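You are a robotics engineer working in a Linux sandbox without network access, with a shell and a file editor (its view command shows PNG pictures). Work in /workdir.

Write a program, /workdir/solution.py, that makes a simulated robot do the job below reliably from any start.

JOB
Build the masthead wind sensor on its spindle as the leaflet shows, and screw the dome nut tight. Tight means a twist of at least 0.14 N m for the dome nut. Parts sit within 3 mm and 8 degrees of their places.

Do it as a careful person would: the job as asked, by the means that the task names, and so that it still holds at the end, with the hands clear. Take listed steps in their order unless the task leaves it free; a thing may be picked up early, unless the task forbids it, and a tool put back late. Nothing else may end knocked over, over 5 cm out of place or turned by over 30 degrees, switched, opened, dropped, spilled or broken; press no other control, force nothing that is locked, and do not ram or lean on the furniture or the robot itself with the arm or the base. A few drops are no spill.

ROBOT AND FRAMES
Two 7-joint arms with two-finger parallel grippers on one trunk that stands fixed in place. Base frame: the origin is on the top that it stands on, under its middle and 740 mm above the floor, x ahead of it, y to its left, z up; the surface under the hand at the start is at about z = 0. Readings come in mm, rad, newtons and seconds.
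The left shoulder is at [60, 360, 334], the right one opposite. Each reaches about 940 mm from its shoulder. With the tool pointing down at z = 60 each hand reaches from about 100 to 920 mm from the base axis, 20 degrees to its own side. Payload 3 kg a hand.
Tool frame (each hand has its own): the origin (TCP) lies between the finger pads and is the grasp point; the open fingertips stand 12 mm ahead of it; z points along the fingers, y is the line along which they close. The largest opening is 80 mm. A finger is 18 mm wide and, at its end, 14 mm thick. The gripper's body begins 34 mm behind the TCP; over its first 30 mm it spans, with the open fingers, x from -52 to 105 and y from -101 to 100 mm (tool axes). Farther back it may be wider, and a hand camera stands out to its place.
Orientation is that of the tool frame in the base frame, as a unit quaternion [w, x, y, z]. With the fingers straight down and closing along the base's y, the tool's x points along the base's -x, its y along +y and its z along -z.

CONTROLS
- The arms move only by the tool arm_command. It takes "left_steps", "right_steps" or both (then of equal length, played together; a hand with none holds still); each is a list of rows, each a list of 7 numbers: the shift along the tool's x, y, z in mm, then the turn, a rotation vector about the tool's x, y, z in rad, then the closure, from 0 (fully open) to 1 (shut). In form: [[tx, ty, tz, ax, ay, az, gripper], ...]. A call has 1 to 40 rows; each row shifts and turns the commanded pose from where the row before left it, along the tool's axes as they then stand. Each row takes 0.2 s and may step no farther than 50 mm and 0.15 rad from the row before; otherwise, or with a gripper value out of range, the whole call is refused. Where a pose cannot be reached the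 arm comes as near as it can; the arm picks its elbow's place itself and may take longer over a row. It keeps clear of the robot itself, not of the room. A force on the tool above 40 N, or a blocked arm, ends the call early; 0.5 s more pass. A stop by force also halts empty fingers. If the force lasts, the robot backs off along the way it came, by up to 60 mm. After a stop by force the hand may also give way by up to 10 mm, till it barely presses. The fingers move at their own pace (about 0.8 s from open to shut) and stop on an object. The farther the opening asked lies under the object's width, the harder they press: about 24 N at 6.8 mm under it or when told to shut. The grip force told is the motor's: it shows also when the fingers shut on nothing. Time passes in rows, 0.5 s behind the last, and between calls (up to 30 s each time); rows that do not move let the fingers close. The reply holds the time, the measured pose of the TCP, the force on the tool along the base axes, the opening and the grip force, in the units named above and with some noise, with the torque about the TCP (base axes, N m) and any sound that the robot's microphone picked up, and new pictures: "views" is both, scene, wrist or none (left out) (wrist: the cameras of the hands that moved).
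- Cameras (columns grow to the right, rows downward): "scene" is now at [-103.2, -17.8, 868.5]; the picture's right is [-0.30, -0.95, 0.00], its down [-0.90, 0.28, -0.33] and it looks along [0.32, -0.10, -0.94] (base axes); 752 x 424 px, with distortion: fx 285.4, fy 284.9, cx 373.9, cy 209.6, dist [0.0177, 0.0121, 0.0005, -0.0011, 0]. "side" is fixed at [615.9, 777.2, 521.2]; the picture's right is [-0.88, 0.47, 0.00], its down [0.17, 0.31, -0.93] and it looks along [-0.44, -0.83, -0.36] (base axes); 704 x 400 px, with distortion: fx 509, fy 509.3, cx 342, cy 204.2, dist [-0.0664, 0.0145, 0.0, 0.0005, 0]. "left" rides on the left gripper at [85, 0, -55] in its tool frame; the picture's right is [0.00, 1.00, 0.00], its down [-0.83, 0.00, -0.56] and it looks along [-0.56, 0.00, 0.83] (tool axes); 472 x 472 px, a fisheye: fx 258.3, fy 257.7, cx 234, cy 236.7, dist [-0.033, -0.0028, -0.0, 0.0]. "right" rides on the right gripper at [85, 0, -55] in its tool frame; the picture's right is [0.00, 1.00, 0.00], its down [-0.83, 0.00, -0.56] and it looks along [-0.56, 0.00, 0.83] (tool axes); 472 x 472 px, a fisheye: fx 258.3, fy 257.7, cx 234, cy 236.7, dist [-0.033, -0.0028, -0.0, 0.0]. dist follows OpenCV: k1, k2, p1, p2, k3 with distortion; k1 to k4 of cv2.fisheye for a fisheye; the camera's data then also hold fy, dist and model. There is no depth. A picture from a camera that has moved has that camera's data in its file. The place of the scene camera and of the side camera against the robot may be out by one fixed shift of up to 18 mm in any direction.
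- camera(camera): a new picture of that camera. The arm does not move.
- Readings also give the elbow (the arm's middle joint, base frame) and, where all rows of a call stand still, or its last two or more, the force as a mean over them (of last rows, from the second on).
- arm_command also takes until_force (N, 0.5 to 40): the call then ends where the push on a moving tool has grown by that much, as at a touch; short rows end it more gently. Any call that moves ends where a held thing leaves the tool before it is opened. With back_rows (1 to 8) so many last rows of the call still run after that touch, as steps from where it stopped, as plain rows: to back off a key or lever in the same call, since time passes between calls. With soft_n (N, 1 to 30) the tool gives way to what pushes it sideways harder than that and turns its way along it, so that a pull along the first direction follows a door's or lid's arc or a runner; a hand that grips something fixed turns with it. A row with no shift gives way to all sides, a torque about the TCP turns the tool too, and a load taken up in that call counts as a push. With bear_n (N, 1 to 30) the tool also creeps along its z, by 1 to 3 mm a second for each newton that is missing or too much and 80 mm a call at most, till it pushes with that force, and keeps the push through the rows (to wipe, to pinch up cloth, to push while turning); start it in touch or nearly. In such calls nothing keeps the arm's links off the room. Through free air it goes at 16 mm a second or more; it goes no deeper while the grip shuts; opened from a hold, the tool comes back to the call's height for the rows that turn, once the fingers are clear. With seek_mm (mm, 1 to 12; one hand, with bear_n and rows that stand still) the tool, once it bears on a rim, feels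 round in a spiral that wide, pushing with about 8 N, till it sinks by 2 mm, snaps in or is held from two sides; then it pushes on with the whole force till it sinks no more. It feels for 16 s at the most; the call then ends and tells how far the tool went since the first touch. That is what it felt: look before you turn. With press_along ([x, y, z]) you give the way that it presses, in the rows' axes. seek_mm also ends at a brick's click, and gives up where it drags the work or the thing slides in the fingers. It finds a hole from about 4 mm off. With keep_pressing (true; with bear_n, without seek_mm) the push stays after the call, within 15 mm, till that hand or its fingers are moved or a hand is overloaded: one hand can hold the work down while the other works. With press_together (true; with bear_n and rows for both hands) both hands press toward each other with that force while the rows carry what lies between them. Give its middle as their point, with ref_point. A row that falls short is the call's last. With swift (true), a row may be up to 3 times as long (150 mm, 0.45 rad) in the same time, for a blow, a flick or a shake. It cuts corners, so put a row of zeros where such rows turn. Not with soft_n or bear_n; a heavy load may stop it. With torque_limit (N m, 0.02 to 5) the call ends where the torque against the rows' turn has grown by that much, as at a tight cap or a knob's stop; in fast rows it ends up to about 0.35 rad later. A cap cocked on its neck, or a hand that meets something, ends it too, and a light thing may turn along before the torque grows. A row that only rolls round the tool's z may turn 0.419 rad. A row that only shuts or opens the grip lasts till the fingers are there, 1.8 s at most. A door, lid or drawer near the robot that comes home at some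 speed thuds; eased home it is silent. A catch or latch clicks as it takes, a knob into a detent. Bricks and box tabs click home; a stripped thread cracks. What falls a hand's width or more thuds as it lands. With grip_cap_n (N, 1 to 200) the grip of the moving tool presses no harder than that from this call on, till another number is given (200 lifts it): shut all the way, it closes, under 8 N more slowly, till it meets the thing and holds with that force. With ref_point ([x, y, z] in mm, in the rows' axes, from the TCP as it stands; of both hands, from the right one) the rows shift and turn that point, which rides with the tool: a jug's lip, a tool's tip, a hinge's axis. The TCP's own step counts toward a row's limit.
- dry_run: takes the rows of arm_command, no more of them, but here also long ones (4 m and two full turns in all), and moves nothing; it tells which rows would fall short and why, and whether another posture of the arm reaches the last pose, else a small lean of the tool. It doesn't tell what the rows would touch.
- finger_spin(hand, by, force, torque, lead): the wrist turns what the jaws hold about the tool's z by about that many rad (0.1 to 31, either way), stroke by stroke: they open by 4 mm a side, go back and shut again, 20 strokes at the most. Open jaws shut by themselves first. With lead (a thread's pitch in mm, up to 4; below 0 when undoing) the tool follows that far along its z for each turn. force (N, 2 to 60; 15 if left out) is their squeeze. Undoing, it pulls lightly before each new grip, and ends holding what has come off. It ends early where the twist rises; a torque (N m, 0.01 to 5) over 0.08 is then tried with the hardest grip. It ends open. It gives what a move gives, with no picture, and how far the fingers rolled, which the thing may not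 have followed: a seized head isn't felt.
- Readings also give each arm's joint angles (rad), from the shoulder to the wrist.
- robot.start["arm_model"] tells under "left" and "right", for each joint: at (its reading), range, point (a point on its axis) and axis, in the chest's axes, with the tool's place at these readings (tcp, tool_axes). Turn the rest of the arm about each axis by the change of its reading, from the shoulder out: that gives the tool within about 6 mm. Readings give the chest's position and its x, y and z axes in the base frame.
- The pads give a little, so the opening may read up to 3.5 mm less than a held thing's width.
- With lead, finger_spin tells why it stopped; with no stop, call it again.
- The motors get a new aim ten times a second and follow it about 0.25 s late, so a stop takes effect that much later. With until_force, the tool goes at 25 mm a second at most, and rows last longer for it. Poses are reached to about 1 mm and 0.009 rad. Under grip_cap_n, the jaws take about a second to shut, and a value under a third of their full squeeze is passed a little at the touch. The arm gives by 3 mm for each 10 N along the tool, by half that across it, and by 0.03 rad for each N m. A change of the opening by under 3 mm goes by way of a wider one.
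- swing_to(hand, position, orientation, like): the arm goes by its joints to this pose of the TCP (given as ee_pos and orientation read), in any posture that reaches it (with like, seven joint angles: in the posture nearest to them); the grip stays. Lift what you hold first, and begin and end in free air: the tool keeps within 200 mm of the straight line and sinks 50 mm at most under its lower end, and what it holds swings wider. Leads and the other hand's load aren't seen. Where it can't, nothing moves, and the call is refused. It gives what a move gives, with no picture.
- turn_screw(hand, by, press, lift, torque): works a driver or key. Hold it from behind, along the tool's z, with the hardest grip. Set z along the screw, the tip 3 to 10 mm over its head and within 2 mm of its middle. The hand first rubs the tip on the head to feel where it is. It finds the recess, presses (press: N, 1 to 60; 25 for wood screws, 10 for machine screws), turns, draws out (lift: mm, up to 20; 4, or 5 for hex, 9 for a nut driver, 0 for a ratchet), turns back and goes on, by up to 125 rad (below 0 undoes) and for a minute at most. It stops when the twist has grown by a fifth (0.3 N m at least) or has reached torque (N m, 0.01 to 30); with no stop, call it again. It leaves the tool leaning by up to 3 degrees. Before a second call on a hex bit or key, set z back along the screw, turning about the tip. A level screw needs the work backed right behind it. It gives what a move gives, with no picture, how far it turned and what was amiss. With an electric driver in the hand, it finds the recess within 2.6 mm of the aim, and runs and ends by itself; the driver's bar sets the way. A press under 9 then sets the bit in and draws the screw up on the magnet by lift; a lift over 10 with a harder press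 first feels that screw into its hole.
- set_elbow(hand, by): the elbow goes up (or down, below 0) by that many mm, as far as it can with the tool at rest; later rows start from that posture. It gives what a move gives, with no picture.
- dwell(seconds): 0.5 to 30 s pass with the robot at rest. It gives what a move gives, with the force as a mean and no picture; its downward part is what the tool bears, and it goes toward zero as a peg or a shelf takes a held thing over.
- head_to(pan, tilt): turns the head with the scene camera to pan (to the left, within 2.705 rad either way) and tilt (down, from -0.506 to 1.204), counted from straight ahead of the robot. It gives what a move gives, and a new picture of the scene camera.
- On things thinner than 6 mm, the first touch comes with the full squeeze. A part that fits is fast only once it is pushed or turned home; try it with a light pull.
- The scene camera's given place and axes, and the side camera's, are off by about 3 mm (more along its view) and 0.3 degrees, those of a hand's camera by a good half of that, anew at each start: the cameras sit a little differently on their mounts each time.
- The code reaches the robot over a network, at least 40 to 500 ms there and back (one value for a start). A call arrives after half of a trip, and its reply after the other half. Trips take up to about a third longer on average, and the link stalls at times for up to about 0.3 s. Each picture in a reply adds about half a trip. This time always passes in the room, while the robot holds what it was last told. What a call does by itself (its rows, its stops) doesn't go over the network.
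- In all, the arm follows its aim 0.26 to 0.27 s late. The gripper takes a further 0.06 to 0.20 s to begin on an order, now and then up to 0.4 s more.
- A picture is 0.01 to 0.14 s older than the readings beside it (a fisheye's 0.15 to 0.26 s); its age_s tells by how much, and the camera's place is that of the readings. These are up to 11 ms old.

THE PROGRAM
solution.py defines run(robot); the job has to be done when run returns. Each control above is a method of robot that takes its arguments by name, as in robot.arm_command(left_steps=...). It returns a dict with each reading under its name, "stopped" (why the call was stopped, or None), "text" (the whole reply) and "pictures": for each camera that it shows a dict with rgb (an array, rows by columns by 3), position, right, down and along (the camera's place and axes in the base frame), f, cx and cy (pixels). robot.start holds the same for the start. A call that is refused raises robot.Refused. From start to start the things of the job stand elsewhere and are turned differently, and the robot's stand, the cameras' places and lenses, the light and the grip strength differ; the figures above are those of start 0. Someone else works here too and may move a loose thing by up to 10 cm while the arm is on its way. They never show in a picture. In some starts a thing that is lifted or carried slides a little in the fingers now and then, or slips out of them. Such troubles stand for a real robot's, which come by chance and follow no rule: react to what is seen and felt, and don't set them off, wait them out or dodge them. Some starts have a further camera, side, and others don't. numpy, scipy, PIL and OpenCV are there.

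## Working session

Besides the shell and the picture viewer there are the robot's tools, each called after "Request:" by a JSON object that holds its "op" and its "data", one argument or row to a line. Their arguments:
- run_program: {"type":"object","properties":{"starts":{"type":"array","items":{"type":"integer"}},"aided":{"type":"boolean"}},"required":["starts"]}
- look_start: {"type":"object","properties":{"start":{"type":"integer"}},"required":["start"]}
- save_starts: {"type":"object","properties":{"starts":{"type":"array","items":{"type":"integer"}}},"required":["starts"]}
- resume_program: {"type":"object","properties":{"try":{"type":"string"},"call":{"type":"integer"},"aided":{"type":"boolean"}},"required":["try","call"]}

Start 0 reads:
clock: 0.0
left_ee_pos: [668.8, 189.6, 423.5]
left_orientation: [0.0, 0.0, 1.0, 0.0]
left_force: [0.2, -0.1, -0.3]
left_torque: [-0.01, -0.02, -0.01]
left_opening: 79.9
left_grip_force: 0.1
left_joint angles: [0.204, 0.227, 0.079, 1.539, -0.017, 1.377, 0.284]
left_elbow: [209.9, 323.6, 623.1]
right_ee_pos: [489.2, -245.8, 424.2]
right_orientation: [0.0, 0.0, 1.0, 0.0]
right_force: [0.8, -0.3, -0.1]
right_torque: [0.0, 0.0, -0.02]
right_opening: 80.0
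right_grip_force: 0.0
right_joint angles: [0.084, -0.37, 0.152, 2.217, 0.058, 1.292, 0.211]
right_elbow: [18.4, -352.6, 657.6]
chest position: [-0.0, 0.0, 333.7]
chest axes: [[1.0, 0.0, 0.0], [0.0, 1.0, 0.0], [0.0, 0.0, 1.0]]
head pan, tilt: [-0.304, 1.232]
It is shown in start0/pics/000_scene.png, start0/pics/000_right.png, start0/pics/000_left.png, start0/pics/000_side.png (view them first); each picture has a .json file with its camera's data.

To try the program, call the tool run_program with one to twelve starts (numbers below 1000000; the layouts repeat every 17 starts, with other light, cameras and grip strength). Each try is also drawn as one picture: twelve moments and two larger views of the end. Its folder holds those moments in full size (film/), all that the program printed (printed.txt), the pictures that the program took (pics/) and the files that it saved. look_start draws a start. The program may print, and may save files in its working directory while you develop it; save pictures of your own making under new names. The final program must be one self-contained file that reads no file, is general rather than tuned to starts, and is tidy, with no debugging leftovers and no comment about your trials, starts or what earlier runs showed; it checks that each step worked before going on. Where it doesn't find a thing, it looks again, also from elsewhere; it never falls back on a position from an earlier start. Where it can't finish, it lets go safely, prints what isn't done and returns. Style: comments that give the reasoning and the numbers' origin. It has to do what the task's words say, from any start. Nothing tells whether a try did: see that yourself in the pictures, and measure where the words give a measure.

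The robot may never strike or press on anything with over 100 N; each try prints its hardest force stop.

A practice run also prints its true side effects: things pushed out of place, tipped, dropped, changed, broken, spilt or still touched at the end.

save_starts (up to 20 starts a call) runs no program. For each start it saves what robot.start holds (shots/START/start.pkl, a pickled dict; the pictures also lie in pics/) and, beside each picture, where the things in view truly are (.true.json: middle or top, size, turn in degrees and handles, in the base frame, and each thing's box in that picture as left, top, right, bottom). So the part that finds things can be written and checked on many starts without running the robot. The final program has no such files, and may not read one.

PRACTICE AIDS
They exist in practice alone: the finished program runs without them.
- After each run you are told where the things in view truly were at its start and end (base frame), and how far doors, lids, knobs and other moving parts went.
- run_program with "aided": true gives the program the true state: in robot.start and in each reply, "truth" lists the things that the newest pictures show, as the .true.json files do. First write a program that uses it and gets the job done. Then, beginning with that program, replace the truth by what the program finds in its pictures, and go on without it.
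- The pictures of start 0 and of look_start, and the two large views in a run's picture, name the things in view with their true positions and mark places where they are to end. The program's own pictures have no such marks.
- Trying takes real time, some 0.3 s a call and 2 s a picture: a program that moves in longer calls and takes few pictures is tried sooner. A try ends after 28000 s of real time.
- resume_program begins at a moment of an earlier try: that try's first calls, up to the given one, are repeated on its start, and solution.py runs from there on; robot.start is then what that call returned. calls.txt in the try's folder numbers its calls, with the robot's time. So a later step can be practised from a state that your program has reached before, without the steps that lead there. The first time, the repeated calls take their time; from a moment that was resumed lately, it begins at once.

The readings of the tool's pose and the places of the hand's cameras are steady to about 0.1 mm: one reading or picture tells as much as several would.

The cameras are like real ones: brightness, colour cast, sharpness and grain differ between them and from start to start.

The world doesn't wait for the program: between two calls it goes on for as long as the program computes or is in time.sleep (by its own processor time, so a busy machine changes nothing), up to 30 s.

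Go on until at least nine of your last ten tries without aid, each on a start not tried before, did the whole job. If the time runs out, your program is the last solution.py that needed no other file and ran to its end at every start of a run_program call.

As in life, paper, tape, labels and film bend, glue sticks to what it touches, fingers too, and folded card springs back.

```bash
cd /workdir; ls -laR . | head -50; cat start0/pics/*.json; nproc; free -g
```

```text
.:
total 16
drwxr-xr-x  4 agent agent 4096 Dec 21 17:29 .
drwxr-xr-x 22 root  root  4096 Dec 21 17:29 ..
drwxr-xr-x  2 agent agent 4096 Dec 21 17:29 pics
drwxr-xr-x  3 agent agent 4096 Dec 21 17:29 start0

./pics:
total 8
drwxr-xr-x 2 agent agent 4096 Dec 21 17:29 .
drwxr-xr-x 4 agent agent 4096 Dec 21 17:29 ..

./start0:
total 12
drwxr-xr-x 3 agent agent 4096 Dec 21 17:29 .
drwxr-xr-x 4 agent agent 4096 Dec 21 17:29 ..
drwxr-xr-x 2 agent agent 4096 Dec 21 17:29 pics

./start0/pics:
total 1312
drwxr-xr-x 2 agent agent   4096 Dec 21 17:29 .
drwxr-xr-x 3 agent agent   4096 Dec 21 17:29 ..
-rw-r--r-- 1 agent agent    264 Jan  1  1970 000_left.json
-rw-r--r-- 1 agent agent 235245 Jan  1  1970 000_left.png
-rw-r--r-- 1 agent agent    264 Jan  1  1970 000_right.json
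-rw-r--r-- 1 agent agent 250411 Jan  1  1970 000_right.png
-rw-r--r-- 1 agent agent    274 Jan  1  1970 000_scene.json
-rw-r--r-- 1 agent agent 407581 Jan  1  1970 000_scene.png
-rw-r--r-- 1 agent agent    267 Jan  1  1970 000_side.json
-rw-r--r-- 1 agent agent 417039 Jan  1  1970 000_side.png
{"position": [583.6, 190.0, 477.8], "right": [-0.0018, 1.0, -0.0005], "down": [0.8268, 0.0017, 0.5624], "along": [0.5624, 0.0006, -0.8268], "f": 258.3, "cx": 234.0, "cy": 236.7, "fy": 257.7, "dist": [-0.033, -0.0028, -0.0, 0.0], "model": "fisheye", "age_s": 0.178}{"position": [405.7, -245.4, 480.1], "right": [-0.0018, 1.0, -0.0004], "down": [0.8269, 0.0017, 0.5623], "along": [0.5623, 0.0006, -0.8269], "f": 258.3, "cx": 234.0, "cy": 236.7, "fy": 257.7, "dist": [-0.033, -0.0028, -0.0, 0.0], "model": "fisheye", "age_s": 0.23}{"position": [-103.2, -17.8, 868.5], "right": [-0.2984, -0.9544, 0.0], "down": [-0.9001, 0.2814, -0.3327], "along": [0.3176, -0.0993, -0.943], "f": 285.4, "cx": 373.9, "cy": 209.6, "fy": 284.9, "dist": [0.0177, 0.0121, 0.0005, -0.0011, 0], "model": "radial", "age_s": 0.051}{"position": [615.9, 777.2, 521.2], "right": [-0.883, 0.4694, 0.0], "down": [0.167, 0.314, -0.9346], "along": [-0.4387, -0.8252, -0.3557], "f": 509.0, "cx": 342.0, "cy": 204.2, "fy": 509.3, "dist": [-0.0664, 0.0145, 0.0, 0.0005, 0], "model": "radial", "age_s": 0.067}2
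               total        used        free      shared  buff/cache   available
Mem:               3           0           3           0           0           3
Swap:              0           0           0
```

View /workdir/start0/pics/000_scene.png

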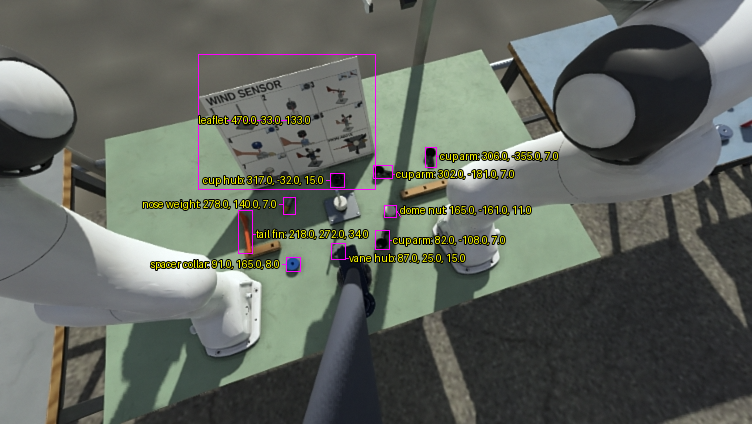

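View /workdir/start0/pics/000_right.png

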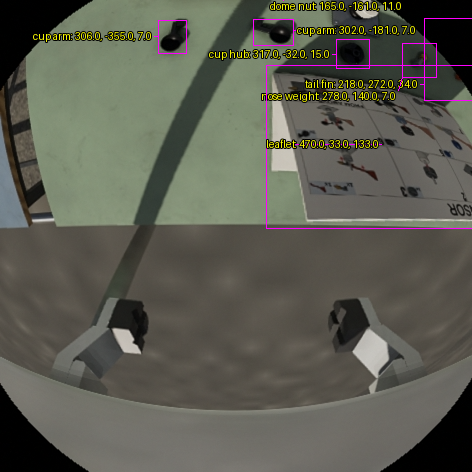

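View /workdir/start0/pics/000_left.png

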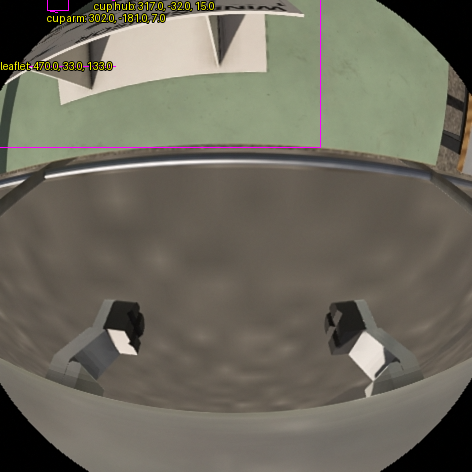

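View /workdir/start0/pics/000_side.png

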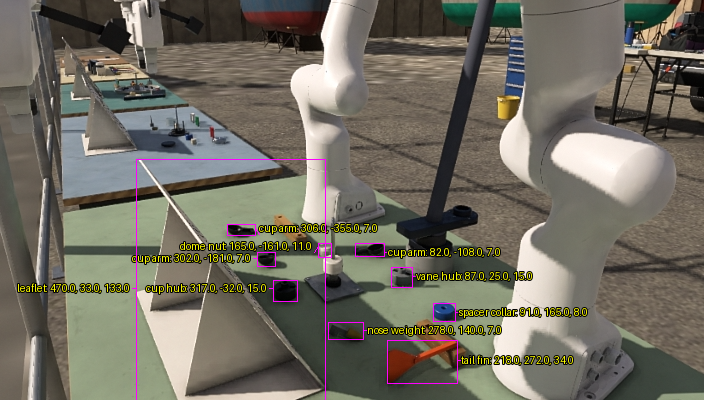

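Request:
{"op": "save_starts", "data": {
  "starts": [0,1,2,3,4,5,6,7,8,9,10,11,12,13,14,15,16]
}}

```text
shots/0: start.pkl, pics/000_scene.true.json, pics/000_right.true.json, pics/000_left.true.json, pics/000_side.true.json
shots/1: start.pkl, pics/000_scene.true.json, pics/000_right.true.json, pics/000_left.true.json, pics/000_side.true.json
shots/2: start.pkl, pics/000_scene.true.json, pics/000_right.true.json, pics/000_left.true.json, pics/000_side.true.json
shots/3: start.pkl, pics/000_scene.true.json, pics/000_right.true.json, pics/000_left.true.json, pics/000_side.true.json
shots/4: start.pkl, pics/000_scene.true.json, pics/000_right.true.json, pics/000_left.true.json, pics/000_side.true.json
shots/5: start.pkl, pics/000_scene.true.json, pics/000_right.true.json, pics/000_left.true.json, pics/000_side.true.json
shots/6: start.pkl, pics/000_scene.true.json, pics/000_right.true.json, pics/000_left.true.json, pics/000_side.true.json
shots/7: start.pkl, pics/000_scene.true.json, pics/000_right.true.json, pics/000_left.true.json, pics/000_side.true.json
shots/8: start.pkl, pics/000_scene.true.json, pics/000_right.true.json, pics/000_left.true.json, pics/000_side.true.json
shots/9: start.pkl, pics/000_scene.true.json, pics/000_right.true.json, pics/000_left.true.json, pics/000_side.true.json
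shots/10: start.pkl, pics/000_scene.true.json, pics/000_right.true.json, pics/000_left.true.json, pics/000_side.true.json
shots/11: start.pkl, pics/000_scene.true.json, pics/000_right.true.json, pics/000_left.true.json, pics/000_side.true.json
shots/12: start.pkl, pics/000_scene.true.json, pics/000_right.true.json, pics/000_left.true.json, pics/000_side.true.json
shots/13: start.pkl, pics/000_scene.true.json, pics/000_right.true.json, pics/000_left.true.json, pics/000_side.true.json
shots/14: start.pkl, pics/000_scene.true.json, pics/000_right.true.json, pics/000_left.true.json, pics/000_side.true.json
shots/15: start.pkl, pics/000_scene.true.json, pics/000_right.true.json, pics/000_left.true.json, pics/000_side.true.json
shots/16: start.pkl, pics/000_scene.true.json, pics/000_right.true.json, pics/000_left.true.json, pics/000_side.true.json
```

```bash
cd /workdir; ls shots/0 shots/0/pics; cat shots/0/pics/000_scene.true.json; echo; python3 -c "
import pickle
d=pickle.load(open('shots/0/start.pkl','rb'))
for k,v in d.items():
    if k=='pictures':
        for c,p in v.items(): print(c,{a:(b if a!='rgb' else b.shape) for a,b in p.items()})
    else: print(k,':',v)
"; python3 -V; pip list 2>/dev/null
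```

```text
shots/0:
pics
start.pkl

shots/0/pics:
000_left.json
000_left.png
000_left.true.json
000_right.json
000_right.png
000_right.true.json
000_scene.json
000_scene.png
000_scene.true.json
000_side.json
000_side.png
000_side.true.json
{"time_s": 0.0, "things": [{"name": "vane hub", "centre": [87.0, 25.0, 15.0], "size": [43.0, 43.0, 29.0], "yaw": 118.0, "tilt": 0, "foot_top_z": [0.0, 29.0], "box": [331, 243, 345, 259]}, {"name": "spacer collar", "centre": [91.0, 165.0, 8.0], "size": [38.0, 38.0, 16.0], "yaw": 43.0, "tilt": 0, "foot_top_z": [0.0, 16.0], "box": [286, 257, 300, 271]}, {"name": "cup hub", "centre": [317.0, -32.0, 15.0], "size": [43.0, 43.0, 29.0], "yaw": -93.0, "tilt": 0, "foot_top_z": [0.0, 29.0], "box": [330, 173, 344, 187]}, {"name": "tail fin", "centre": [218.0, 272.0, 34.0], "size": [124.0, 8.0, 56.0], "yaw": 0.0, "tilt": 2, "foot_top_z": [3.0, 64.0], "box": [238, 210, 252, 253]}, {"name": "nose weight", "centre": [278.0, 140.0, 7.0], "size": [57.0, 15.0, 26.0], "yaw": 136.0, "tilt": 16, "foot_top_z": [-14.0, 27.0], "box": [283, 197, 295, 214]}, {"name": "cup arm", "centre": [306.0, -355.0, 7.0], "size": [66.0, 19.0, 39.0], "yaw": -5.0, "tilt": 88, "foot_top_z": [-11.0, 25.0], "box": [425, 147, 436, 167]}, {"name": "cup arm", "centre": [302.0, -181.0, 7.0], "size": [66.0, 19.0, 39.0], "yaw": 70.0, "tilt": 88, "foot_top_z": [-11.0, 25.0], "box": [373, 165, 392, 178]}, {"name": "cup arm", "centre": [82.0, -108.0, 7.0], "size": [66.0, 19.0, 39.0], "yaw": 153.0, "tilt": 88, "foot_top_z": [-11.0, 25.0], "box": [375, 230, 389, 249]}, {"name": "dome nut", "centre": [165.0, -161.0, 11.0], "size": [36.0, 36.0, 21.0], "yaw": -70.0, "tilt": 0, "foot_top_z": [0.0, 21.0], "box": [384, 205, 396, 217]}, {"name": "leaflet", "centre": [470.0, 33.0, 133.0], "size":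 [420.0, 193.0, 265.0], "yaw": -88.0, "tilt": 0, "foot_top_z": [0.0, 265.0], "box": [198, 54, 375, 189]}]}
stopped : None
text : clock: 0.0
left_ee_pos: [668.8, 189.6, 423.5]
left_orientation: [0.0, 0.0, 1.0, 0.0]
left_force: [0.2, -0.1, -0.3]
left_torque: [-0.01, -0.02, -0.01]
left_opening: 79.9
left_grip_force: 0.1
left_joint angles: [0.204, 0.227, 0.079, 1.539, -0.017, 1.377, 0.284]
left_elbow: [209.9, 323.6, 623.1]
right_ee_pos: [489.2, -245.8, 424.2]
right_orientation: [0.0, 0.0, 1.0, 0.0]
right_force: [0.8, -0.3, -0.1]
right_torque: [0.0, 0.0, -0.02]
right_opening: 80.0
right_grip_force: 0.0
right_joint angles: [0.084, -0.37, 0.152, 2.217, 0.058, 1.292, 0.211]
right_elbow: [18.4, -352.6, 657.6]
chest position: [-0.0, 0.0, 333.7]
chest axes: [[1.0, 0.0, 0.0], [0.0, 1.0, 0.0], [0.0, 0.0, 1.0]]
head pan, tilt: [-0.304, 1.232]
clock : 0.0
left_ee_pos : [668.8, 189.6, 423.5]
left_orientation : [0.0, 0.0, 1.0, 0.0]
left_force : [0.2, -0.1, -0.3]
left_torque : [-0.01, -0.02, -0.01]
left_opening : 79.9
left_grip_force : 0.1
left_joint angles : [0.204, 0.227, 0.079, 1.539, -0.017, 1.377, 0.284]
left_elbow : [209.9, 323.6, 623.1]
right_ee_pos : [489.2, -245.8, 424.2]
right_orientation : [0.0, 0.0, 1.0, 0.0]
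right_force : [0.8, -0.3, -0.1]
right_torque : [0.0, 0.0, -0.02]
right_opening : 80.0
right_grip_force : 0.0
right_joint angles : [0.084, -0.37, 0.152, 2.217, 0.058, 1.292, 0.211]
right_elbow : [18.4, -352.6, 657.6]
chest position : [-0.0, 0.0, 333.7]
chest axes : [[1.0, 0.0, 0.0], [0.0, 1.0, 0.0], [0.0, 0.0, 1.0]]
head pan, tilt : [-0.304, 1.232]
scene {'position': array([-103.2,  -17.8,  868.5]), 'right': array([-0.2984, -0.9544,  0.    ]), 'down': array([-0.9001,  0.2814, -0.3327]), 'along': array([ 0.3176, -0.0993, -0.943 ]), 'f': 285.4, 'cx': 373.9, 'cy': 209.6, 'fy': 284.9, 'dist': array([ 0.0177,  0.0121,  0.0005, -0.0011,  0.    ]), 'model': 'radial', 'age_s': 0.051, 'rgb': (424, 752, 3)}
right {'position': array([ 405.7, -245.4,  480.1]), 'right': array([-1.8e-03,  1.0e+00, -4.0e-04]), 'down': array([0.8269, 0.0017, 0.5623]), 'along': array([ 5.623e-01,  6.000e-04, -8.269e-01]), 'f': 258.3, 'cx': 234.0, 'cy': 236.7, 'fy': 257.7, 'dist': array([-0.033 , -0.0028, -0.    ,  0.    ]), 'model': 'fisheye', 'age_s': 0.23, 'rgb': (472, 472, 3)}
left {'position': array([583.6, 190. , 477.8]), 'right': array([-1.8e-03,  1.0e+00, -5.0e-04]), 'down': array([0.8268, 0.0017, 0.5624]), 'along': array([ 5.624e-01,  6.000e-04, -8.268e-01]), 'f': 258.3, 'cx': 234.0, 'cy': 236.7, 'fy': 257.7, 'dist': array([-0.033 , -0.0028, -0.    ,  0.    ]), 'model': 'fisheye', 'age_s': 0.178, 'rgb': (472, 472, 3)}
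side {'position': array([615.9, 777.2, 521.2]), 'right': array([-0.883 ,  0.4694,  0.    ]), 'down': array([ 0.167 ,  0.314 , -0.9346]), 'along': array([-0.4387, -0.8252, -0.3557]), 'f': 509.0, 'cx': 342.0, 'cy': 204.2, 'fy': 509.3, 'dist': array([-0.0664,  0.0145,  0.    ,  0.0005,  0.    ]), 'model': 'radial', 'age_s': 0.067, 'rgb': (400, 704, 3)}
arm_model : {'left': {'at': [0.2042, 0.22672, 0.07854, 1.53868, -0.01798, 1.37689, 0.28414], 'range': [[-2.86234, 2.86234], [-1.72788, 1.72788], [-2.86234, 2.86234], [0.10472, 3.03687], [-2.86234, 2.86234], [-0.57596, 3.12414], [-3.64774, 2.07694]], 'point': [[60.0, 360.0, 0.0], [60.0, 360.0, 0.0], [129.5, 345.6, 308.0], [206.7, 323.0, 289.5], [584.1, 214.4, 296.4], [584.1, 214.4, 296.4], [668.5, 189.7, 189.4]], 'axis': [[0.0, 0.0, -1.0], [0.2027, 0.9792, 0.0], [-0.2201, 0.0456, -0.9744], [0.277, 0.9607, -0.0176], [-0.9419, 0.2751, 0.1926], [0.2803, 0.9599, 0.0], [0.0, 0.0, 1.0]], 'slides': [False, False, False, False, False, False, False], 'tcp': [668.6, 189.7, 89.4], 'tool_axes': [[-1.0, 0.0, 0.0], [0.0, 1.0, 0.0], [0.0, 0.0, -1.0]]}, 'right': {'at': [0.08412, -0.36949, 0.15254, 2.21692, 0.05707, 1.29085, 0.21066], 'range': [[-2.86234, 2.86234], [-1.72788, 1.72788], [-2.86234, 2.86234], [0.10472, 3.03687], [-2.86234, 2.86234], [-0.57596, 3.12414], [-3.64774, 2.07694]], 'point': [[60.0, -360.0, 0.0], [60.0, -360.0, 0.0], [-53.7, -369.6, 294.7], [21.0, -350.7, 324.2], [403.1, -264.1, 297.2], [403.1, -264.1, 297.2], [489.2, -245.7, 190.2]], 'axis': [[0.0, 0.0, 1.0], [-0.084, 0.9965, 0.0], [-0.3599, -0.0303, 0.9325], [-0.2243, 0.973, -0.0549], [0.9398, 0.201, -0.2764], [-0.2092, 0.9779, 0.0], [0.0, 0.0, -1.0]], 'slides': [False, False, False, False, False, False, False], 'tcp': [489.2, -245.7, 90.2], 'tool_axes': [[-1.0, -0.0001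, 0.0], [-0.0001, 1.0, 0.0], [0.0, 0.0, -1.0]]}}
Python 3.13.15
```

```bash
cd /workdir; python3 -c "
import json
for s in range(17):
    d=json.load(open(f'shots/{s}/pics/000_scene.true.json'))
    print('---',s)
    for t in d['things']: print('  ',t['name'],t['centre'],t['size'],t['yaw'],t['tilt'],t['foot_top_z'], {k:v for k,v in t.items() if k not in ('name','centre','size','yaw','tilt','foot_top_z','box')} or '')
"; python3 -c "
import cv2,scipy,numpy,PIL; print(cv2.__version__,scipy.__version__,numpy.__version__,PIL.__version__)
"; python3 -c "import torch" ; python3 -c "import sklearn"; python3 -c "import matplotlib"; python3 -c "import mujoco"; which gcc g++ cc
```

```text
--- 0
   vane hub [87.0, 25.0, 15.0] [43.0, 43.0, 29.0] 118.0 0 [0.0, 29.0] 
   spacer collar [91.0, 165.0, 8.0] [38.0, 38.0, 16.0] 43.0 0 [0.0, 16.0] 
   cup hub [317.0, -32.0, 15.0] [43.0, 43.0, 29.0] -93.0 0 [0.0, 29.0] 
   tail fin [218.0, 272.0, 34.0] [124.0, 8.0, 56.0] 0.0 2 [3.0, 64.0] 
   nose weight [278.0, 140.0, 7.0] [57.0, 15.0, 26.0] 136.0 16 [-14.0, 27.0] 
   cup arm [306.0, -355.0, 7.0] [66.0, 19.0, 39.0] -5.0 88 [-11.0, 25.0] 
   cup arm [302.0, -181.0, 7.0] [66.0, 19.0, 39.0] 70.0 88 [-11.0, 25.0] 
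   cup arm [82.0, -108.0, 7.0] [66.0, 19.0, 39.0] 153.0 88 [-11.0, 25.0] 
   dome nut [165.0, -161.0, 11.0] [36.0, 36.0, 21.0] -70.0 0 [0.0, 21.0] 
   leaflet [470.0, 33.0, 133.0] [420.0, 193.0, 265.0] -88.0 0 [0.0, 265.0] 
--- 1
   vane hub [176.0, 187.0, 15.0] [43.0, 43.0, 29.0] 12.0 0 [0.0, 29.0] 
   spacer collar [425.0, 21.0, 8.0] [38.0, 38.0, 16.0] 177.0 0 [0.0, 16.0] 
   cup hub [282.0, -142.0, 15.0] [43.0, 43.0, 29.0] -109.0 0 [0.0, 29.0] 
   tail fin [318.0, 272.0, 34.0] [124.0, 8.0, 56.0] 0.0 2 [3.0, 64.0] 
   nose weight [313.0, 196.0, 7.0] [57.0, 15.0, 26.0] 19.0 16 [-14.0, 27.0] 
   cup arm [458.0, -57.0, 7.0] [66.0, 19.0, 39.0] 129.0 88 [-11.0, 25.0] 
   cup arm [321.0, 38.0, 8.0] [66.0, 19.0, 39.0] 65.0 88 [-5.0, 22.0] 
   cup arm [402.0, -395.0, 7.0] [66.0, 19.0, 39.0] 49.0 88 [-11.0, 25.0] 
   dome nut [182.0, -138.0, 11.0] [36.0, 36.0, 21.0] -6.0 0 [0.0, 21.0] 
   leaflet [633.0, -70.0, 133.0] [420.0, 193.0, 265.0] -99.0 0 [0.0, 265.0] 
--- 2
   vane hub [274.0, -157.0, 15.0] [43.0, 43.0, 29.0] 32.0 0 [0.0, 29.0] 
   spacer collar [132.0, 164.0, 8.0] [38.0, 38.0, 16.0] 140.0 0 [0.0, 16.0] 
   cup hub [461.0, 19.0, 15.0] [43.0, 43.0, 29.0] 30.0 0 [0.0, 29.0] 
   tail fin [318.0, 272.0, 34.0] [124.0, 8.0, 56.0] 0.0 2 [3.0, 64.0] 
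   nose weight [380.0, 96.0, 7.0] [57.0, 15.0, 26.0] 94.0 16 [-14.0, 27.0] 
   cup arm [166.0, -50.0, 7.0] [66.0, 19.0, 39.0] -17.0 88 [-11.0, 25.0] 
   cup arm [371.0, -185.0, 7.0] [66.0, 19.0, 39.0] -31.0 88 [-11.0, 25.0] 
   cup arm [171.0, -97.0, 7.0] [66.0, 19.0, 39.0] 151.0 88 [-11.0, 25.0] 
   dome nut [439.0, 176.0, 11.0] [36.0, 36.0, 21.0] 133.0 0 [0.0, 21.0] 
   leaflet [648.0, -41.0, 133.0] [420.0, 193.0, 265.0] -85.0 0 [0.0, 265.0] 
--- 3
   vane hub [312.0, 202.0, 15.0] [43.0, 43.0, 29.0] 174.0 0 [0.0, 29.0] 
   spacer collar [321.0, 304.0, 8.0] [38.0, 38.0, 16.0] 101.0 0 [0.0, 16.0] 
   cup hub [272.0, -36.0, 15.0] [43.0, 43.0, 29.0] -82.0 0 [0.0, 29.0] 
   tail fin [318.0, 372.0, 34.0] [124.0, 8.0, 56.0] 0.0 2 [3.0, 64.0] 
   nose weight [393.0, 231.0, 7.0] [57.0, 15.0, 26.0] 167.0 16 [-14.0, 27.0] 
   cup arm [208.0, 122.0, 7.0] [66.0, 19.0, 39.0] 59.0 88 [-11.0, 25.0] 
   cup arm [72.0, -133.0, 7.0] [66.0, 19.0, 39.0] -114.0 88 [-11.0, 25.0] 
   cup arm [445.0, 12.0, 7.0] [66.0, 19.0, 39.0] 161.0 88 [-11.0, 25.0] 
   dome nut [351.0, -52.0, 11.0] [36.0, 36.0, 21.0] -75.0 0 [0.0, 21.0] 
   leaflet [673.0, 57.0, 133.0] [420.0, 193.0, 265.0] -93.0 0 [0.0, 265.0] 
--- 4
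   vane hub [354.0, -150.0, 15.0] [43.0, 43.0, 29.0] 98.0 0 [0.0, 29.0] 
   spacer collar [245.0, 153.0, 8.0] [38.0, 38.0, 16.0] 141.0 0 [0.0, 16.0] 
   cup hub [137.0, -2.0, 15.0] [43.0, 43.0, 29.0] 146.0 0 [0.0, 29.0] 
   tail fin [268.0, 322.0, 34.0] [124.0, 8.0, 56.0] 0.0 2 [3.0, 64.0] 
   nose weight [228.0, 35.0, 12.0] [57.0, 15.0, 26.0] 34.0 88 [-4.0, 28.0] 
   cup arm [344.0, 193.0, 7.0] [66.0, 19.0, 39.0] 124.0 88 [-11.0, 25.0] 
   cup arm [221.0, -264.0, 7.0] [66.0, 19.0, 39.0] 114.0 88 [-11.0, 25.0] 
   cup arm [310.0, -92.0, 7.0] [66.0, 19.0, 39.0] 98.0 88 [-11.0, 25.0] 
   dome nut [374.0, -8.0, 11.0] [36.0, 36.0, 21.0] -88.0 0 [0.0, 21.0] 
   leaflet [561.0, -93.0, 133.0] [420.0, 193.0, 265.0] -95.0 0 [0.0, 265.0] 
--- 5
   vane hub [344.0, 267.0, 15.0] [43.0, 43.0, 29.0] 119.0 0 [0.0, 29.0] 
   spacer collar [234.0, 145.0, 8.0] [38.0, 38.0, 16.0] 1.0 0 [0.0, 16.0] 
   cup hub [399.0, -75.0, 15.0] [43.0, 43.0, 29.0] -48.0 0 [0.0, 29.0] 
   tail fin [318.0, 322.0, 34.0] [124.0, 8.0, 56.0] 0.0 2 [3.0, 64.0] 
   nose weight [369.0, 162.0, 7.0] [57.0, 15.0, 26.0] 52.0 16 [-14.0, 27.0] 
   cup arm [286.0, -25.0, 9.0] [66.0, 19.0, 39.0] -162.0 64 [-10.0, 29.0] 
   cup arm [398.0, -232.0, 7.0] [66.0, 19.0, 39.0] 36.0 88 [-11.0, 25.0] 
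   cup arm [221.0, -356.0, 7.0] [66.0, 19.0, 39.0] -145.0 88 [-11.0, 25.0] 
   dome nut [239.0, -150.0, 11.0] [36.0, 36.0, 21.0] -104.0 0 [0.0, 21.0] 
   leaflet [670.0, -71.0, 133.0] [420.0, 193.0, 265.0] -86.0 0 [0.0, 265.0] 
--- 6
   vane hub [364.0, -113.0, 15.0] [43.0, 43.0, 29.0] -174.0 0 [0.0, 29.0] 
   spacer collar [199.0, 121.0, 8.0] [38.0, 38.0, 16.0] -1.0 0 [0.0, 16.0] 
   cup hub [411.0, 134.0, 15.0] [43.0, 43.0, 29.0] 83.0 0 [0.0, 29.0] 
   tail fin [318.0, 372.0, 34.0] [124.0, 8.0, 56.0] 0.0 2 [3.0, 64.0] 
   nose weight [365.0, -46.0, 7.0] [57.0, 15.0, 26.0] 11.0 16 [-14.0, 27.0] 
   cup arm [494.0, -260.0, 7.0] [66.0, 19.0, 39.0] 151.0 88 [-11.0, 25.0] 
   cup arm [327.0, -8.0, 7.0] [66.0, 19.0, 39.0] 15.0 88 [-11.0, 25.0] 
   cup arm [365.0, -303.0, 7.0] [66.0, 19.0, 39.0] -50.0 88 [-11.0, 25.0] 
   dome nut [214.0, -144.0, 11.0] [36.0, 36.0, 21.0] -40.0 0 [0.0, 21.0] 
   leaflet [583.0, -3.0, 133.0] [420.0, 193.0, 265.0] -94.0 0 [0.0, 265.0] 
--- 7
   vane hub [258.0, 204.0, 15.0] [43.0, 43.0, 29.0] 75.0 0 [0.0, 29.0] 
   spacer collar [336.0, 198.0, 8.0] [38.0, 38.0, 16.0] 131.0 0 [0.0, 16.0] 
   cup hub [114.0, -92.0, 15.0] [43.0, 43.0, 29.0] 18.0 0 [0.0, 29.0] 
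   tail fin [318.0, 372.0, 34.0] [124.0, 8.0, 56.0] 0.0 2 [3.0, 64.0] 
   nose weight [151.0, 26.0, 7.0] [57.0, 15.0, 26.0] 176.0 16 [-14.0, 27.0] 
   cup arm [405.0, -213.0, 7.0] [66.0, 19.0, 39.0] 1.0 88 [-11.0, 25.0] 
   cup arm [372.0, -312.0, 7.0] [66.0, 19.0, 39.0] 36.0 88 [-11.0, 25.0] 
   cup arm [386.0, -7.0, 7.0] [66.0, 19.0, 39.0] -129.0 88 [-11.0, 25.0] 
   dome nut [205.0, -57.0, 11.0] [36.0, 36.0, 21.0] -68.0 0 [0.0, 21.0] 
   leaflet [621.0, 131.0, 133.0] [420.0, 193.0, 265.0] -101.0 0 [0.0, 265.0] 
--- 8
   vane hub [372.0, 103.0, 15.0] [43.0, 43.0, 29.0] 130.0 0 [0.0, 29.0] 
   spacer collar [160.0, -64.0, 8.0] [38.0, 38.0, 16.0] -12.0 0 [0.0, 16.0] 
   cup hub [167.0, 82.0, 15.0] [43.0, 43.0, 29.0] -155.0 0 [0.0, 29.0] 
   tail fin [318.0, 222.0, 34.0] [124.0, 8.0, 56.0] 0.0 2 [3.0, 64.0] 
   nose weight [500.0, 134.0, 7.0] [57.0, 15.0, 26.0] -43.0 16 [-14.0, 27.0] 
   cup arm [469.0, 69.0, 7.0] [66.0, 19.0, 39.0] 153.0 88 [-11.0, 25.0] 
   cup arm [328.0, -187.0, 7.0] [66.0, 19.0, 39.0] 159.0 88 [-11.0, 25.0] 
   cup arm [440.0, -184.0, 7.0] [66.0, 19.0, 39.0] 123.0 88 [-11.0, 25.0] 
   dome nut [352.0, -456.0, 11.0] [36.0, 36.0, 21.0] 92.0 0 [0.0, 21.0] 
   leaflet [640.0, -129.0, 133.0] [420.0, 193.0, 265.0] -91.0 0 [0.0, 265.0] 
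--- 9
   vane hub [377.0, 204.0, 15.0] [43.0, 43.0, 29.0] 68.0 0 [0.0, 29.0] 
   spacer collar [430.0, -86.0, 8.0] [38.0, 38.0, 16.0] -166.0 0 [0.0, 16.0] 
   cup hub [168.0, 45.0, 15.0] [43.0, 43.0, 29.0] -7.0 0 [0.0, 29.0] 
   tail fin [318.0, 272.0, 34.0] [124.0, 8.0, 56.0] 0.0 2 [3.0, 64.0] 
   nose weight [177.0, -13.0, 7.0] [57.0, 15.0, 26.0] -159.0 16 [-14.0, 27.0] 
   cup arm [375.0, -136.0, 7.0] [66.0, 19.0, 39.0] 111.0 88 [-11.0, 25.0] 
   cup arm [255.0, -221.0, 7.0] [66.0, 19.0, 39.0] 42.0 88 [-11.0, 25.0] 
   cup arm [429.0, -223.0, 7.0] [66.0, 19.0, 39.0] 105.0 88 [-11.0, 25.0] 
   dome nut [167.0, -98.0, 11.0] [36.0, 36.0, 21.0] 171.0 0 [0.0, 21.0] 
   leaflet [647.0, -145.0, 133.0] [420.0, 193.0, 265.0] -80.0 0 [0.0, 265.0] 
--- 10
   vane hub [160.0, 190.0, 15.0] [43.0, 43.0, 29.0] 1.0 0 [0.0, 29.0] 
   spacer collar [375.0, 196.0, 8.0] [38.0, 38.0, 16.0] -28.0 0 [0.0, 16.0] 
   cup hub [202.0, 36.0, 15.0] [43.0, 43.0, 29.0] 126.0 0 [0.0, 29.0] 
   tail fin [318.0, 372.0, 34.0] [124.0, 8.0, 56.0] 0.0 2 [3.0, 64.0] 
   nose weight [331.0, -14.0, 7.0] [57.0, 15.0, 26.0] 37.0 16 [-14.0, 27.0] 
   cup arm [367.0, -60.0, 7.0] [66.0, 19.0, 39.0] -168.0 88 [-11.0, 25.0] 
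   cup arm [417.0, -321.0, 7.0] [66.0, 19.0, 39.0] 19.0 88 [-11.0, 25.0] 
   cup arm [425.0, 89.0, 7.0] [66.0, 19.0, 39.0] 23.0 88 [-11.0, 25.0] 
   dome nut [214.0, -90.0, 11.0] [36.0, 36.0, 21.0] 72.0 0 [0.0, 21.0] 
   leaflet [615.0, 41.0, 133.0] [420.0, 193.0, 265.0] -98.0 0 [0.0, 265.0] 
--- 11
   vane hub [300.0, 150.0, 15.0] [43.0, 43.0, 29.0] 167.0 0 [0.0, 29.0] 
   spacer collar [87.0, -55.0, 8.0] [38.0, 38.0, 16.0] -99.0 0 [0.0, 16.0] 
   cup hub [312.0, -227.0, 15.0] [43.0, 43.0, 29.0] 75.0 0 [0.0, 29.0] 
   tail fin [268.0, 272.0, 34.0] [124.0, 8.0, 56.0] 0.0 2 [3.0, 64.0] 
   nose weight [388.0, 6.0, 7.0] [57.0, 15.0, 26.0] -141.0 16 [-14.0, 27.0] 
   cup arm [260.0, -161.0, 7.0] [66.0, 19.0, 39.0] 4.0 88 [-11.0, 25.0] 
   cup arm [414.0, -97.0, 7.0] [66.0, 19.0, 39.0] 27.0 88 [-11.0, 25.0] 
   cup arm [113.0, -182.0, 7.0] [66.0, 19.0, 39.0] 67.0 88 [-11.0, 25.0] 
   dome nut [392.0, 102.0, 11.0] [36.0, 36.0, 21.0] -73.0 0 [0.0, 21.0] 
   leaflet [578.0, 91.0, 133.0] [420.0, 193.0, 265.0] -95.0 0 [0.0, 265.0] 
--- 12
   vane hub [155.0, 46.0, 15.0] [43.0, 43.0, 29.0] -151.0 0 [0.0, 29.0] 
   spacer collar [321.0, -107.0, 8.0] [38.0, 38.0, 16.0] 32.0 0 [0.0, 16.0] 
   cup hub [192.0, -217.0, 15.0] [43.0, 43.0, 29.0] 115.0 0 [0.0, 29.0] 
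   tail fin [268.0, 322.0, 34.0] [124.0, 8.0, 56.0] 0.0 2 [3.0, 64.0] 
   nose weight [378.0, 77.0, 7.0] [57.0, 15.0, 26.0] -4.0 16 [-14.0, 27.0] 
   cup arm [234.0, -46.0, 7.0] [66.0, 19.0, 39.0] -154.0 88 [-11.0, 25.0] 
   cup arm [139.0, -69.0, 7.0] [66.0, 19.0, 39.0] -76.0 88 [-11.0, 25.0] 
   cup arm [441.0, -139.0, 7.0] [66.0, 19.0, 39.0] 86.0 88 [-11.0, 25.0] 
   dome nut [98.0, 124.0, 11.0] [36.0, 36.0, 21.0] -7.0 0 [0.0, 21.0] 
   leaflet [596.0, -44.0, 133.0] [420.0, 193.0, 265.0] -97.0 0 [0.0, 265.0] 
--- 13
   vane hub [207.0, 142.0, 15.0] [43.0, 43.0, 29.0] 164.0 0 [0.0, 29.0] 
   spacer collar [470.0, 313.0, 8.0] [38.0, 38.0, 16.0] 133.0 0 [0.0, 16.0] 
   cup hub [320.0, 196.0, 15.0] [43.0, 43.0, 29.0] -73.0 0 [0.0, 29.0] 
   tail fin [318.0, 322.0, 34.0] [124.0, 8.0, 56.0] 0.0 2 [3.0, 64.0] 
   nose weight [127.0, 237.0, 7.0] [57.0, 15.0, 26.0] -126.0 16 [-14.0, 27.0] 
   cup arm [247.0, -54.0, 7.0] [66.0, 19.0, 39.0] 80.0 88 [-11.0, 25.0] 
   cup arm [115.0, 58.0, 7.0] [66.0, 19.0, 39.0] -123.0 88 [-11.0, 25.0] 
   cup arm [386.0, -77.0, 7.0] [66.0, 19.0, 39.0] -80.0 88 [-11.0, 25.0] 
   dome nut [296.0, 115.0, 11.0] [36.0, 36.0, 21.0] -109.0 0 [0.0, 21.0] 
   leaflet [648.0, 7.0, 133.0] [420.0, 193.0, 265.0] -87.0 0 [0.0, 265.0] 
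--- 14
   vane hub [398.0, 318.0, 15.0] [43.0, 43.0, 29.0] 174.0 0 [0.0, 29.0] 
   spacer collar [155.0, 138.0, 8.0] [38.0, 38.0, 16.0] -129.0 0 [0.0, 16.0] 
   cup hub [157.0, 241.0, 15.0] [43.0, 43.0, 29.0] 42.0 0 [0.0, 29.0] 
   tail fin [268.0, 422.0, 34.0] [124.0, 8.0, 56.0] 0.0 2 [3.0, 64.0] 
   nose weight [311.0, 112.0, 10.0] [57.0, 15.0, 26.0] 136.0 7 [-6.0, 27.0] 
   cup arm [329.0, 16.0, 7.0] [66.0, 19.0, 39.0] 46.0 88 [-11.0, 25.0] 
   cup arm [186.0, -252.0, 7.0] [66.0, 19.0, 39.0] -60.0 88 [-11.0, 25.0] 
   cup arm [416.0, 81.0, 7.0] [66.0, 19.0, 39.0] 94.0 88 [-11.0, 25.0] 
   dome nut [196.0, -6.0, 11.0] [36.0, 36.0, 21.0] -57.0 0 [0.0, 21.0] 
   leaflet [549.0, 84.0, 133.0] [420.0, 193.0, 265.0] -88.0 0 [0.0, 265.0] 
--- 15
   vane hub [206.0, 216.0, 15.0] [43.0, 43.0, 29.0] 62.0 0 [0.0, 29.0] 
   spacer collar [196.0, 386.0, 8.0] [38.0, 38.0, 16.0] -169.0 0 [0.0, 16.0] 
   cup hub [452.0, -120.0, 15.0] [43.0, 43.0, 29.0] 106.0 0 [0.0, 29.0] 
   tail fin [318.0, 372.0, 34.0] [124.0, 8.0, 56.0] 0.0 2 [3.0, 64.0] 
   nose weight [328.0, 210.0, 7.0] [57.0, 15.0, 26.0] -1.0 16 [-14.0, 27.0] 
   cup arm [385.0, -141.0, 7.0] [66.0, 19.0, 39.0] 149.0 88 [-11.0, 25.0] 
   cup arm [305.0, -309.0, 7.0] [66.0, 19.0, 39.0] 95.0 88 [-11.0, 25.0] 
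   cup arm [343.0, -83.0, 7.0] [66.0, 19.0, 39.0] -91.0 88 [-11.0, 25.0] 
   dome nut [268.0, -32.0, 11.0] [36.0, 36.0, 21.0] 135.0 0 [0.0, 21.0] 
   leaflet [621.0, 32.0, 133.0] [420.0, 193.0, 265.0] -93.0 0 [0.0, 265.0] 
--- 16
   vane hub [114.0, 206.0, 15.0] [43.0, 43.0, 29.0] -165.0 0 [0.0, 29.0] 
   spacer collar [190.0, 143.0, 8.0] [38.0, 38.0, 16.0] -69.0 0 [0.0, 16.0] 
   cup hub [447.0, -146.0, 15.0] [43.0, 43.0, 29.0] 47.0 0 [0.0, 29.0] 
   tail fin [318.0, 272.0, 34.0] [124.0, 8.0, 56.0] 0.0 2 [3.0, 64.0] 
   nose weight [373.0, 117.0, 7.0] [57.0, 15.0, 26.0] 159.0 16 [-14.0, 27.0] 
   cup arm [500.0, 6.0, 7.0] [66.0, 19.0, 39.0] 85.0 88 [-11.0, 25.0] 
   cup arm [150.0, -12.0, 7.0] [66.0, 19.0, 39.0] 45.0 88 [-11.0, 25.0] 
   cup arm [389.0, 24.0, 7.0] [66.0, 19.0, 39.0] 173.0 88 [-11.0, 25.0] 
   dome nut [356.0, -166.0, 11.0] [36.0, 36.0, 21.0] -151.0 0 [0.0, 21.0] 
   leaflet [637.0, 0.0, 133.0] [420.0, 193.0, 265.0] -98.0 0 [0.0, 265.0] 
4.12.0 1.16.1 2.3.5 12.3.0Traceback (most recent call last):
  File "<string>", line 1, in <module>
    import torch
ModuleNotFoundError: No module named 'torch'
Traceback (most recent call last):
  File "<string>", line 1, in <module>
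    import sklearn
ModuleNotFoundError: No module named 'sklearn'
Traceback (most recent call last):
  File "<string>", line 1, in <module>
    import matplotlib
ModuleNotFoundError: No module named 'matplotlib'
which: no gcc in (/usr/local/sbin:/usr/local/bin:/usr/sbin:/usr/bin:/sbin:/bin)
which: no g++ in (/usr/local/sbin:/usr/local/bin:/usr/sbin:/usr/bin:/sbin:/bin)
which: no cc in (/usr/local/sbin:/usr/local/bin:/usr/sbin:/usr/bin:/sbin:/bin)
```

```bash
cd /workdir; mkdir -p v; python3 -c "
import pickle,numpy as np
from PIL import Image
ims=[]
for s in range(17):
    d=pickle.load(open(f'shots/{s}/start.pkl','rb'))
    ims.append(d['pictures']['scene']['rgb'])
    print(s,list(d['pictures']),d['left_ee_pos'],d['right_ee_pos'],d['head pan, tilt'],d['pictures']['scene']['position'],d['pictures']['scene']['f'],d['pictures']['left']['f'],d['pictures']['scene']['rgb'].shape,d['pictures']['left']['rgb'].shape,d['chest position'])
for k in range(3):
    sub=ims[k*6:k*6+6]
    while len(sub)<6: sub.append(np.zeros_like(ims[0]))
    Image.fromarray(np.vstack([np.hstack(sub[i*2:i*2+2]) for i in range(3)])).save(f'v/scenes{k}.png')
"
```

```text
0 ['scene', 'right', 'left', 'side'] [668.8, 189.6, 423.5] [489.2, -245.8, 424.2] [-0.304, 1.232] [-103.2  -17.8  868.5] 285.4 258.3 (424, 752, 3) (472, 472, 3) [-0.0, 0.0, 333.7]Traceback (most recent call last):
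  File "<string>", line 8, in <module>
    print(s,list(d['pictures']),d['left_ee_pos'],d['right_ee_pos'],d['head pan, tilt'],d['pictures']['scene']['position'],d['pictures']['scene']['f'],d['pictures']['left']['f'],d['pictures']['scene']['rgb'].shape,d['pictures']['left']['rgb'].shape,d['chest position'])
                                                                   ~^^^^^^^^^^^^^^^^^^
KeyError: 'head pan, tilt'
```

```bash
cd /workdir; mkdir -p v; python3 -c "
import pickle,numpy as np
from PIL import Image
ims=[]
for s in range(17):
    d=pickle.load(open(f'shots/{s}/start.pkl','rb'))
    ims.append(d['pictures']['scene']['rgb'])
    print(s,list(d['pictures']),d['left_ee_pos'],d['right_ee_pos'],d.get('head pan, tilt'),d['pictures']['scene']['position'],d['pictures']['scene']['f'],d['pictures']['left']['f'],d['pictures']['scene']['rgb'].shape,d['pictures']['left']['rgb'].shape,d.get('chest position'))
print(pickle.load(open(f'shots/1/start.pkl','rb'))['text'])
for k in range(3):
    sub=ims[k*6:k*6+6]
    while len(sub)<6: sub.append(np.zeros_like(ims[0]))
    Image.fromarray(np.vstack([np.hstack(sub[i*2:i*2+2]) for i in range(3)])).save(f'v/scenes{k}.png')
"
```

```text
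0 ['scene', 'right', 'left', 'side'] [668.8, 189.6, 423.5] [489.2, -245.8, 424.2] [-0.304, 1.232] [-103.2  -17.8  868.5] 285.4 258.3 (424, 752, 3) (472, 472, 3) [-0.0, 0.0, 333.7]
1 ['scene', 'right', 'left', 'side'] [500.6, 260.4, 412.4] [520.0, -120.9, 410.1] None [  16.6  159.7 1059.9] 366.4 258.3 (424, 752, 3) (472, 472, 3) [0.1, -0.1, 334.1]
2 ['scene', 'right', 'left', 'side'] [608.1, 183.0, 372.9] [635.3, -258.4, 355.2] None [ 456.7  -93.7 1068.9] 475.1 258.3 (424, 752, 3) (472, 472, 3) [-0.1, 0.0, 334.1]
3 ['scene', 'right', 'left', 'side'] [515.9, 310.4, 383.8] [543.6, -157.1, 348.7] None [ 103.8  -62.3 1077.7] 311.3 258.3 (424, 752, 3) (472, 472, 3) [-0.0, -0.2, 334.1]
4 ['scene', 'right', 'left', 'side'] [483.5, 42.1, 423.8] [537.6, -375.7, 397.5] None [5.000e-01 1.685e+02 1.123e+03] 421.4 258.3 (424, 752, 3) (472, 472, 3) [0.1, -0.0, 333.9]
5 ['scene', 'right', 'left', 'side'] [516.4, 231.3, 334.6] [518.8, -165.5, 353.8] None [ 125.9   55.5 1052.9] 554.3 258.3 (424, 752, 3) (472, 472, 3) [-0.2, -0.2, 333.9]
6 ['scene', 'right', 'left', 'side'] [631.1, 236.8, 389.2] [513.7, -196.0, 329.0] None [  78.   -24.4 1034.1] 567.6 258.3 (424, 752, 3) (472, 472, 3) [-0.0, 0.1, 333.9]
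7 ['scene', 'right', 'left', 'side'] [577.0, 232.9, 409.2] [514.8, -283.1, 403.0] None [ -13.5 -184.7 1070.2] 378.6 258.3 (424, 752, 3) (472, 472, 3) [0.1, -0.0, 334.1]
8 ['scene', 'right', 'left', 'side'] [605.6, 148.4, 396.7] [429.7, -364.7, 420.5] None [ 181.8   14.7 1115.7] 352.4 258.3 (424, 752, 3) (472, 472, 3) [0.0, -0.0, 334.0]
9 ['scene', 'right', 'left', 'side'] [589.5, 249.1, 412.0] [618.7, -278.3, 333.6] None [-202.1 -174.3 1367.2] 567.6 258.3 (424, 752, 3) (472, 472, 3) [-0.0, -0.0, 334.0]
10 ['scene', 'right', 'left', 'side'] [521.7, 157.5, 333.1] [552.6, -321.9, 390.6] None [  24.5   53.5 1127.8] 498.5 258.3 (424, 752, 3) (472, 472, 3) [0.1, -0.1, 333.9]
11 ['scene', 'right', 'left', 'side'] [479.4, 193.4, 390.3] [558.7, -232.0, 335.4] None [ 157.    -3.8 1027.5] 564.3 258.3 (424, 752, 3) (472, 472, 3) [0.0, 0.0, 334.0]
12 ['scene', 'right', 'left', 'side'] [487.1, 176.3, 432.6] [519.1, -178.8, 366.9] None [  -7.5  -30.3 1029. ] 465.5 258.3 (424, 752, 3) (472, 472, 3) [-0.2, -0.1, 334.0]
13 ['scene', 'right', 'left', 'side'] [324.7, 461.5, 361.0] [484.8, 17.7, 418.3] None [ -10.8   56.4 1116.5] 478.2 258.3 (424, 752, 3) (472, 472, 3) [0.1, -0.2, 334.0]
14 ['scene', 'right', 'left', 'side'] [540.3, 437.5, 418.2] [483.1, -44.3, 366.0] None [ -59.5  -89.8 1120.3] 338.4 258.3 (424, 752, 3) (472, 472, 3) [0.1, -0.0, 334.0]
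15 ['scene', 'right', 'left', 'side'] [550.2, 287.8, 405.1] [613.5, -279.7, 368.7] None [ -35.5  -49.2 1070.9] 448.9 258.3 (424, 752, 3) (472, 472, 3) [-0.1, 0.0, 334.3]
16 ['scene', 'right', 'left', 'side'] [579.1, 208.3, 352.1] [599.6, -222.5, 370.3] None [  77.6  151.7 1104.5] 394.8 258.3 (424, 752, 3) (472, 472, 3) [0.1, 0.0, 334.1]
clock: 0.0
left_ee_pos: [500.6, 260.4, 412.4]
left_orientation: [0.0, 0.0, 1.0, 0.0]
left_force: [-0.2, 1.0, -0.7]
left_torque: [-0.01, 0.02, 0.02]
left_opening: 80.0
left_grip_force: 0.1
left_joint angles: [0.117, -0.34, 0.093, 2.224, 0.033, 1.257, 0.194]
left_elbow: [31.8, 355.3, 657.6]
right_ee_pos: [520.0, -120.9, 410.1]
right_orientation: [0.0, 0.0, 1.0, 0.0]
right_force: [0.2, -0.4, 0.1]
right_torque: [0.02, 0.01, -0.04]
right_opening: 80.0
right_grip_force: 0.0
right_joint angles: [0.389, -0.134, 0.086, 2.021, 0.012, 1.255, 0.469]
right_elbow: [95.2, -340.1, 656.5]
chest position: [0.1, -0.1, 334.1]
chest axes: [[1.0, 0.0, 0.0], [0.0, 1.0, 0.0], [0.0, 0.0, 1.0]]
```

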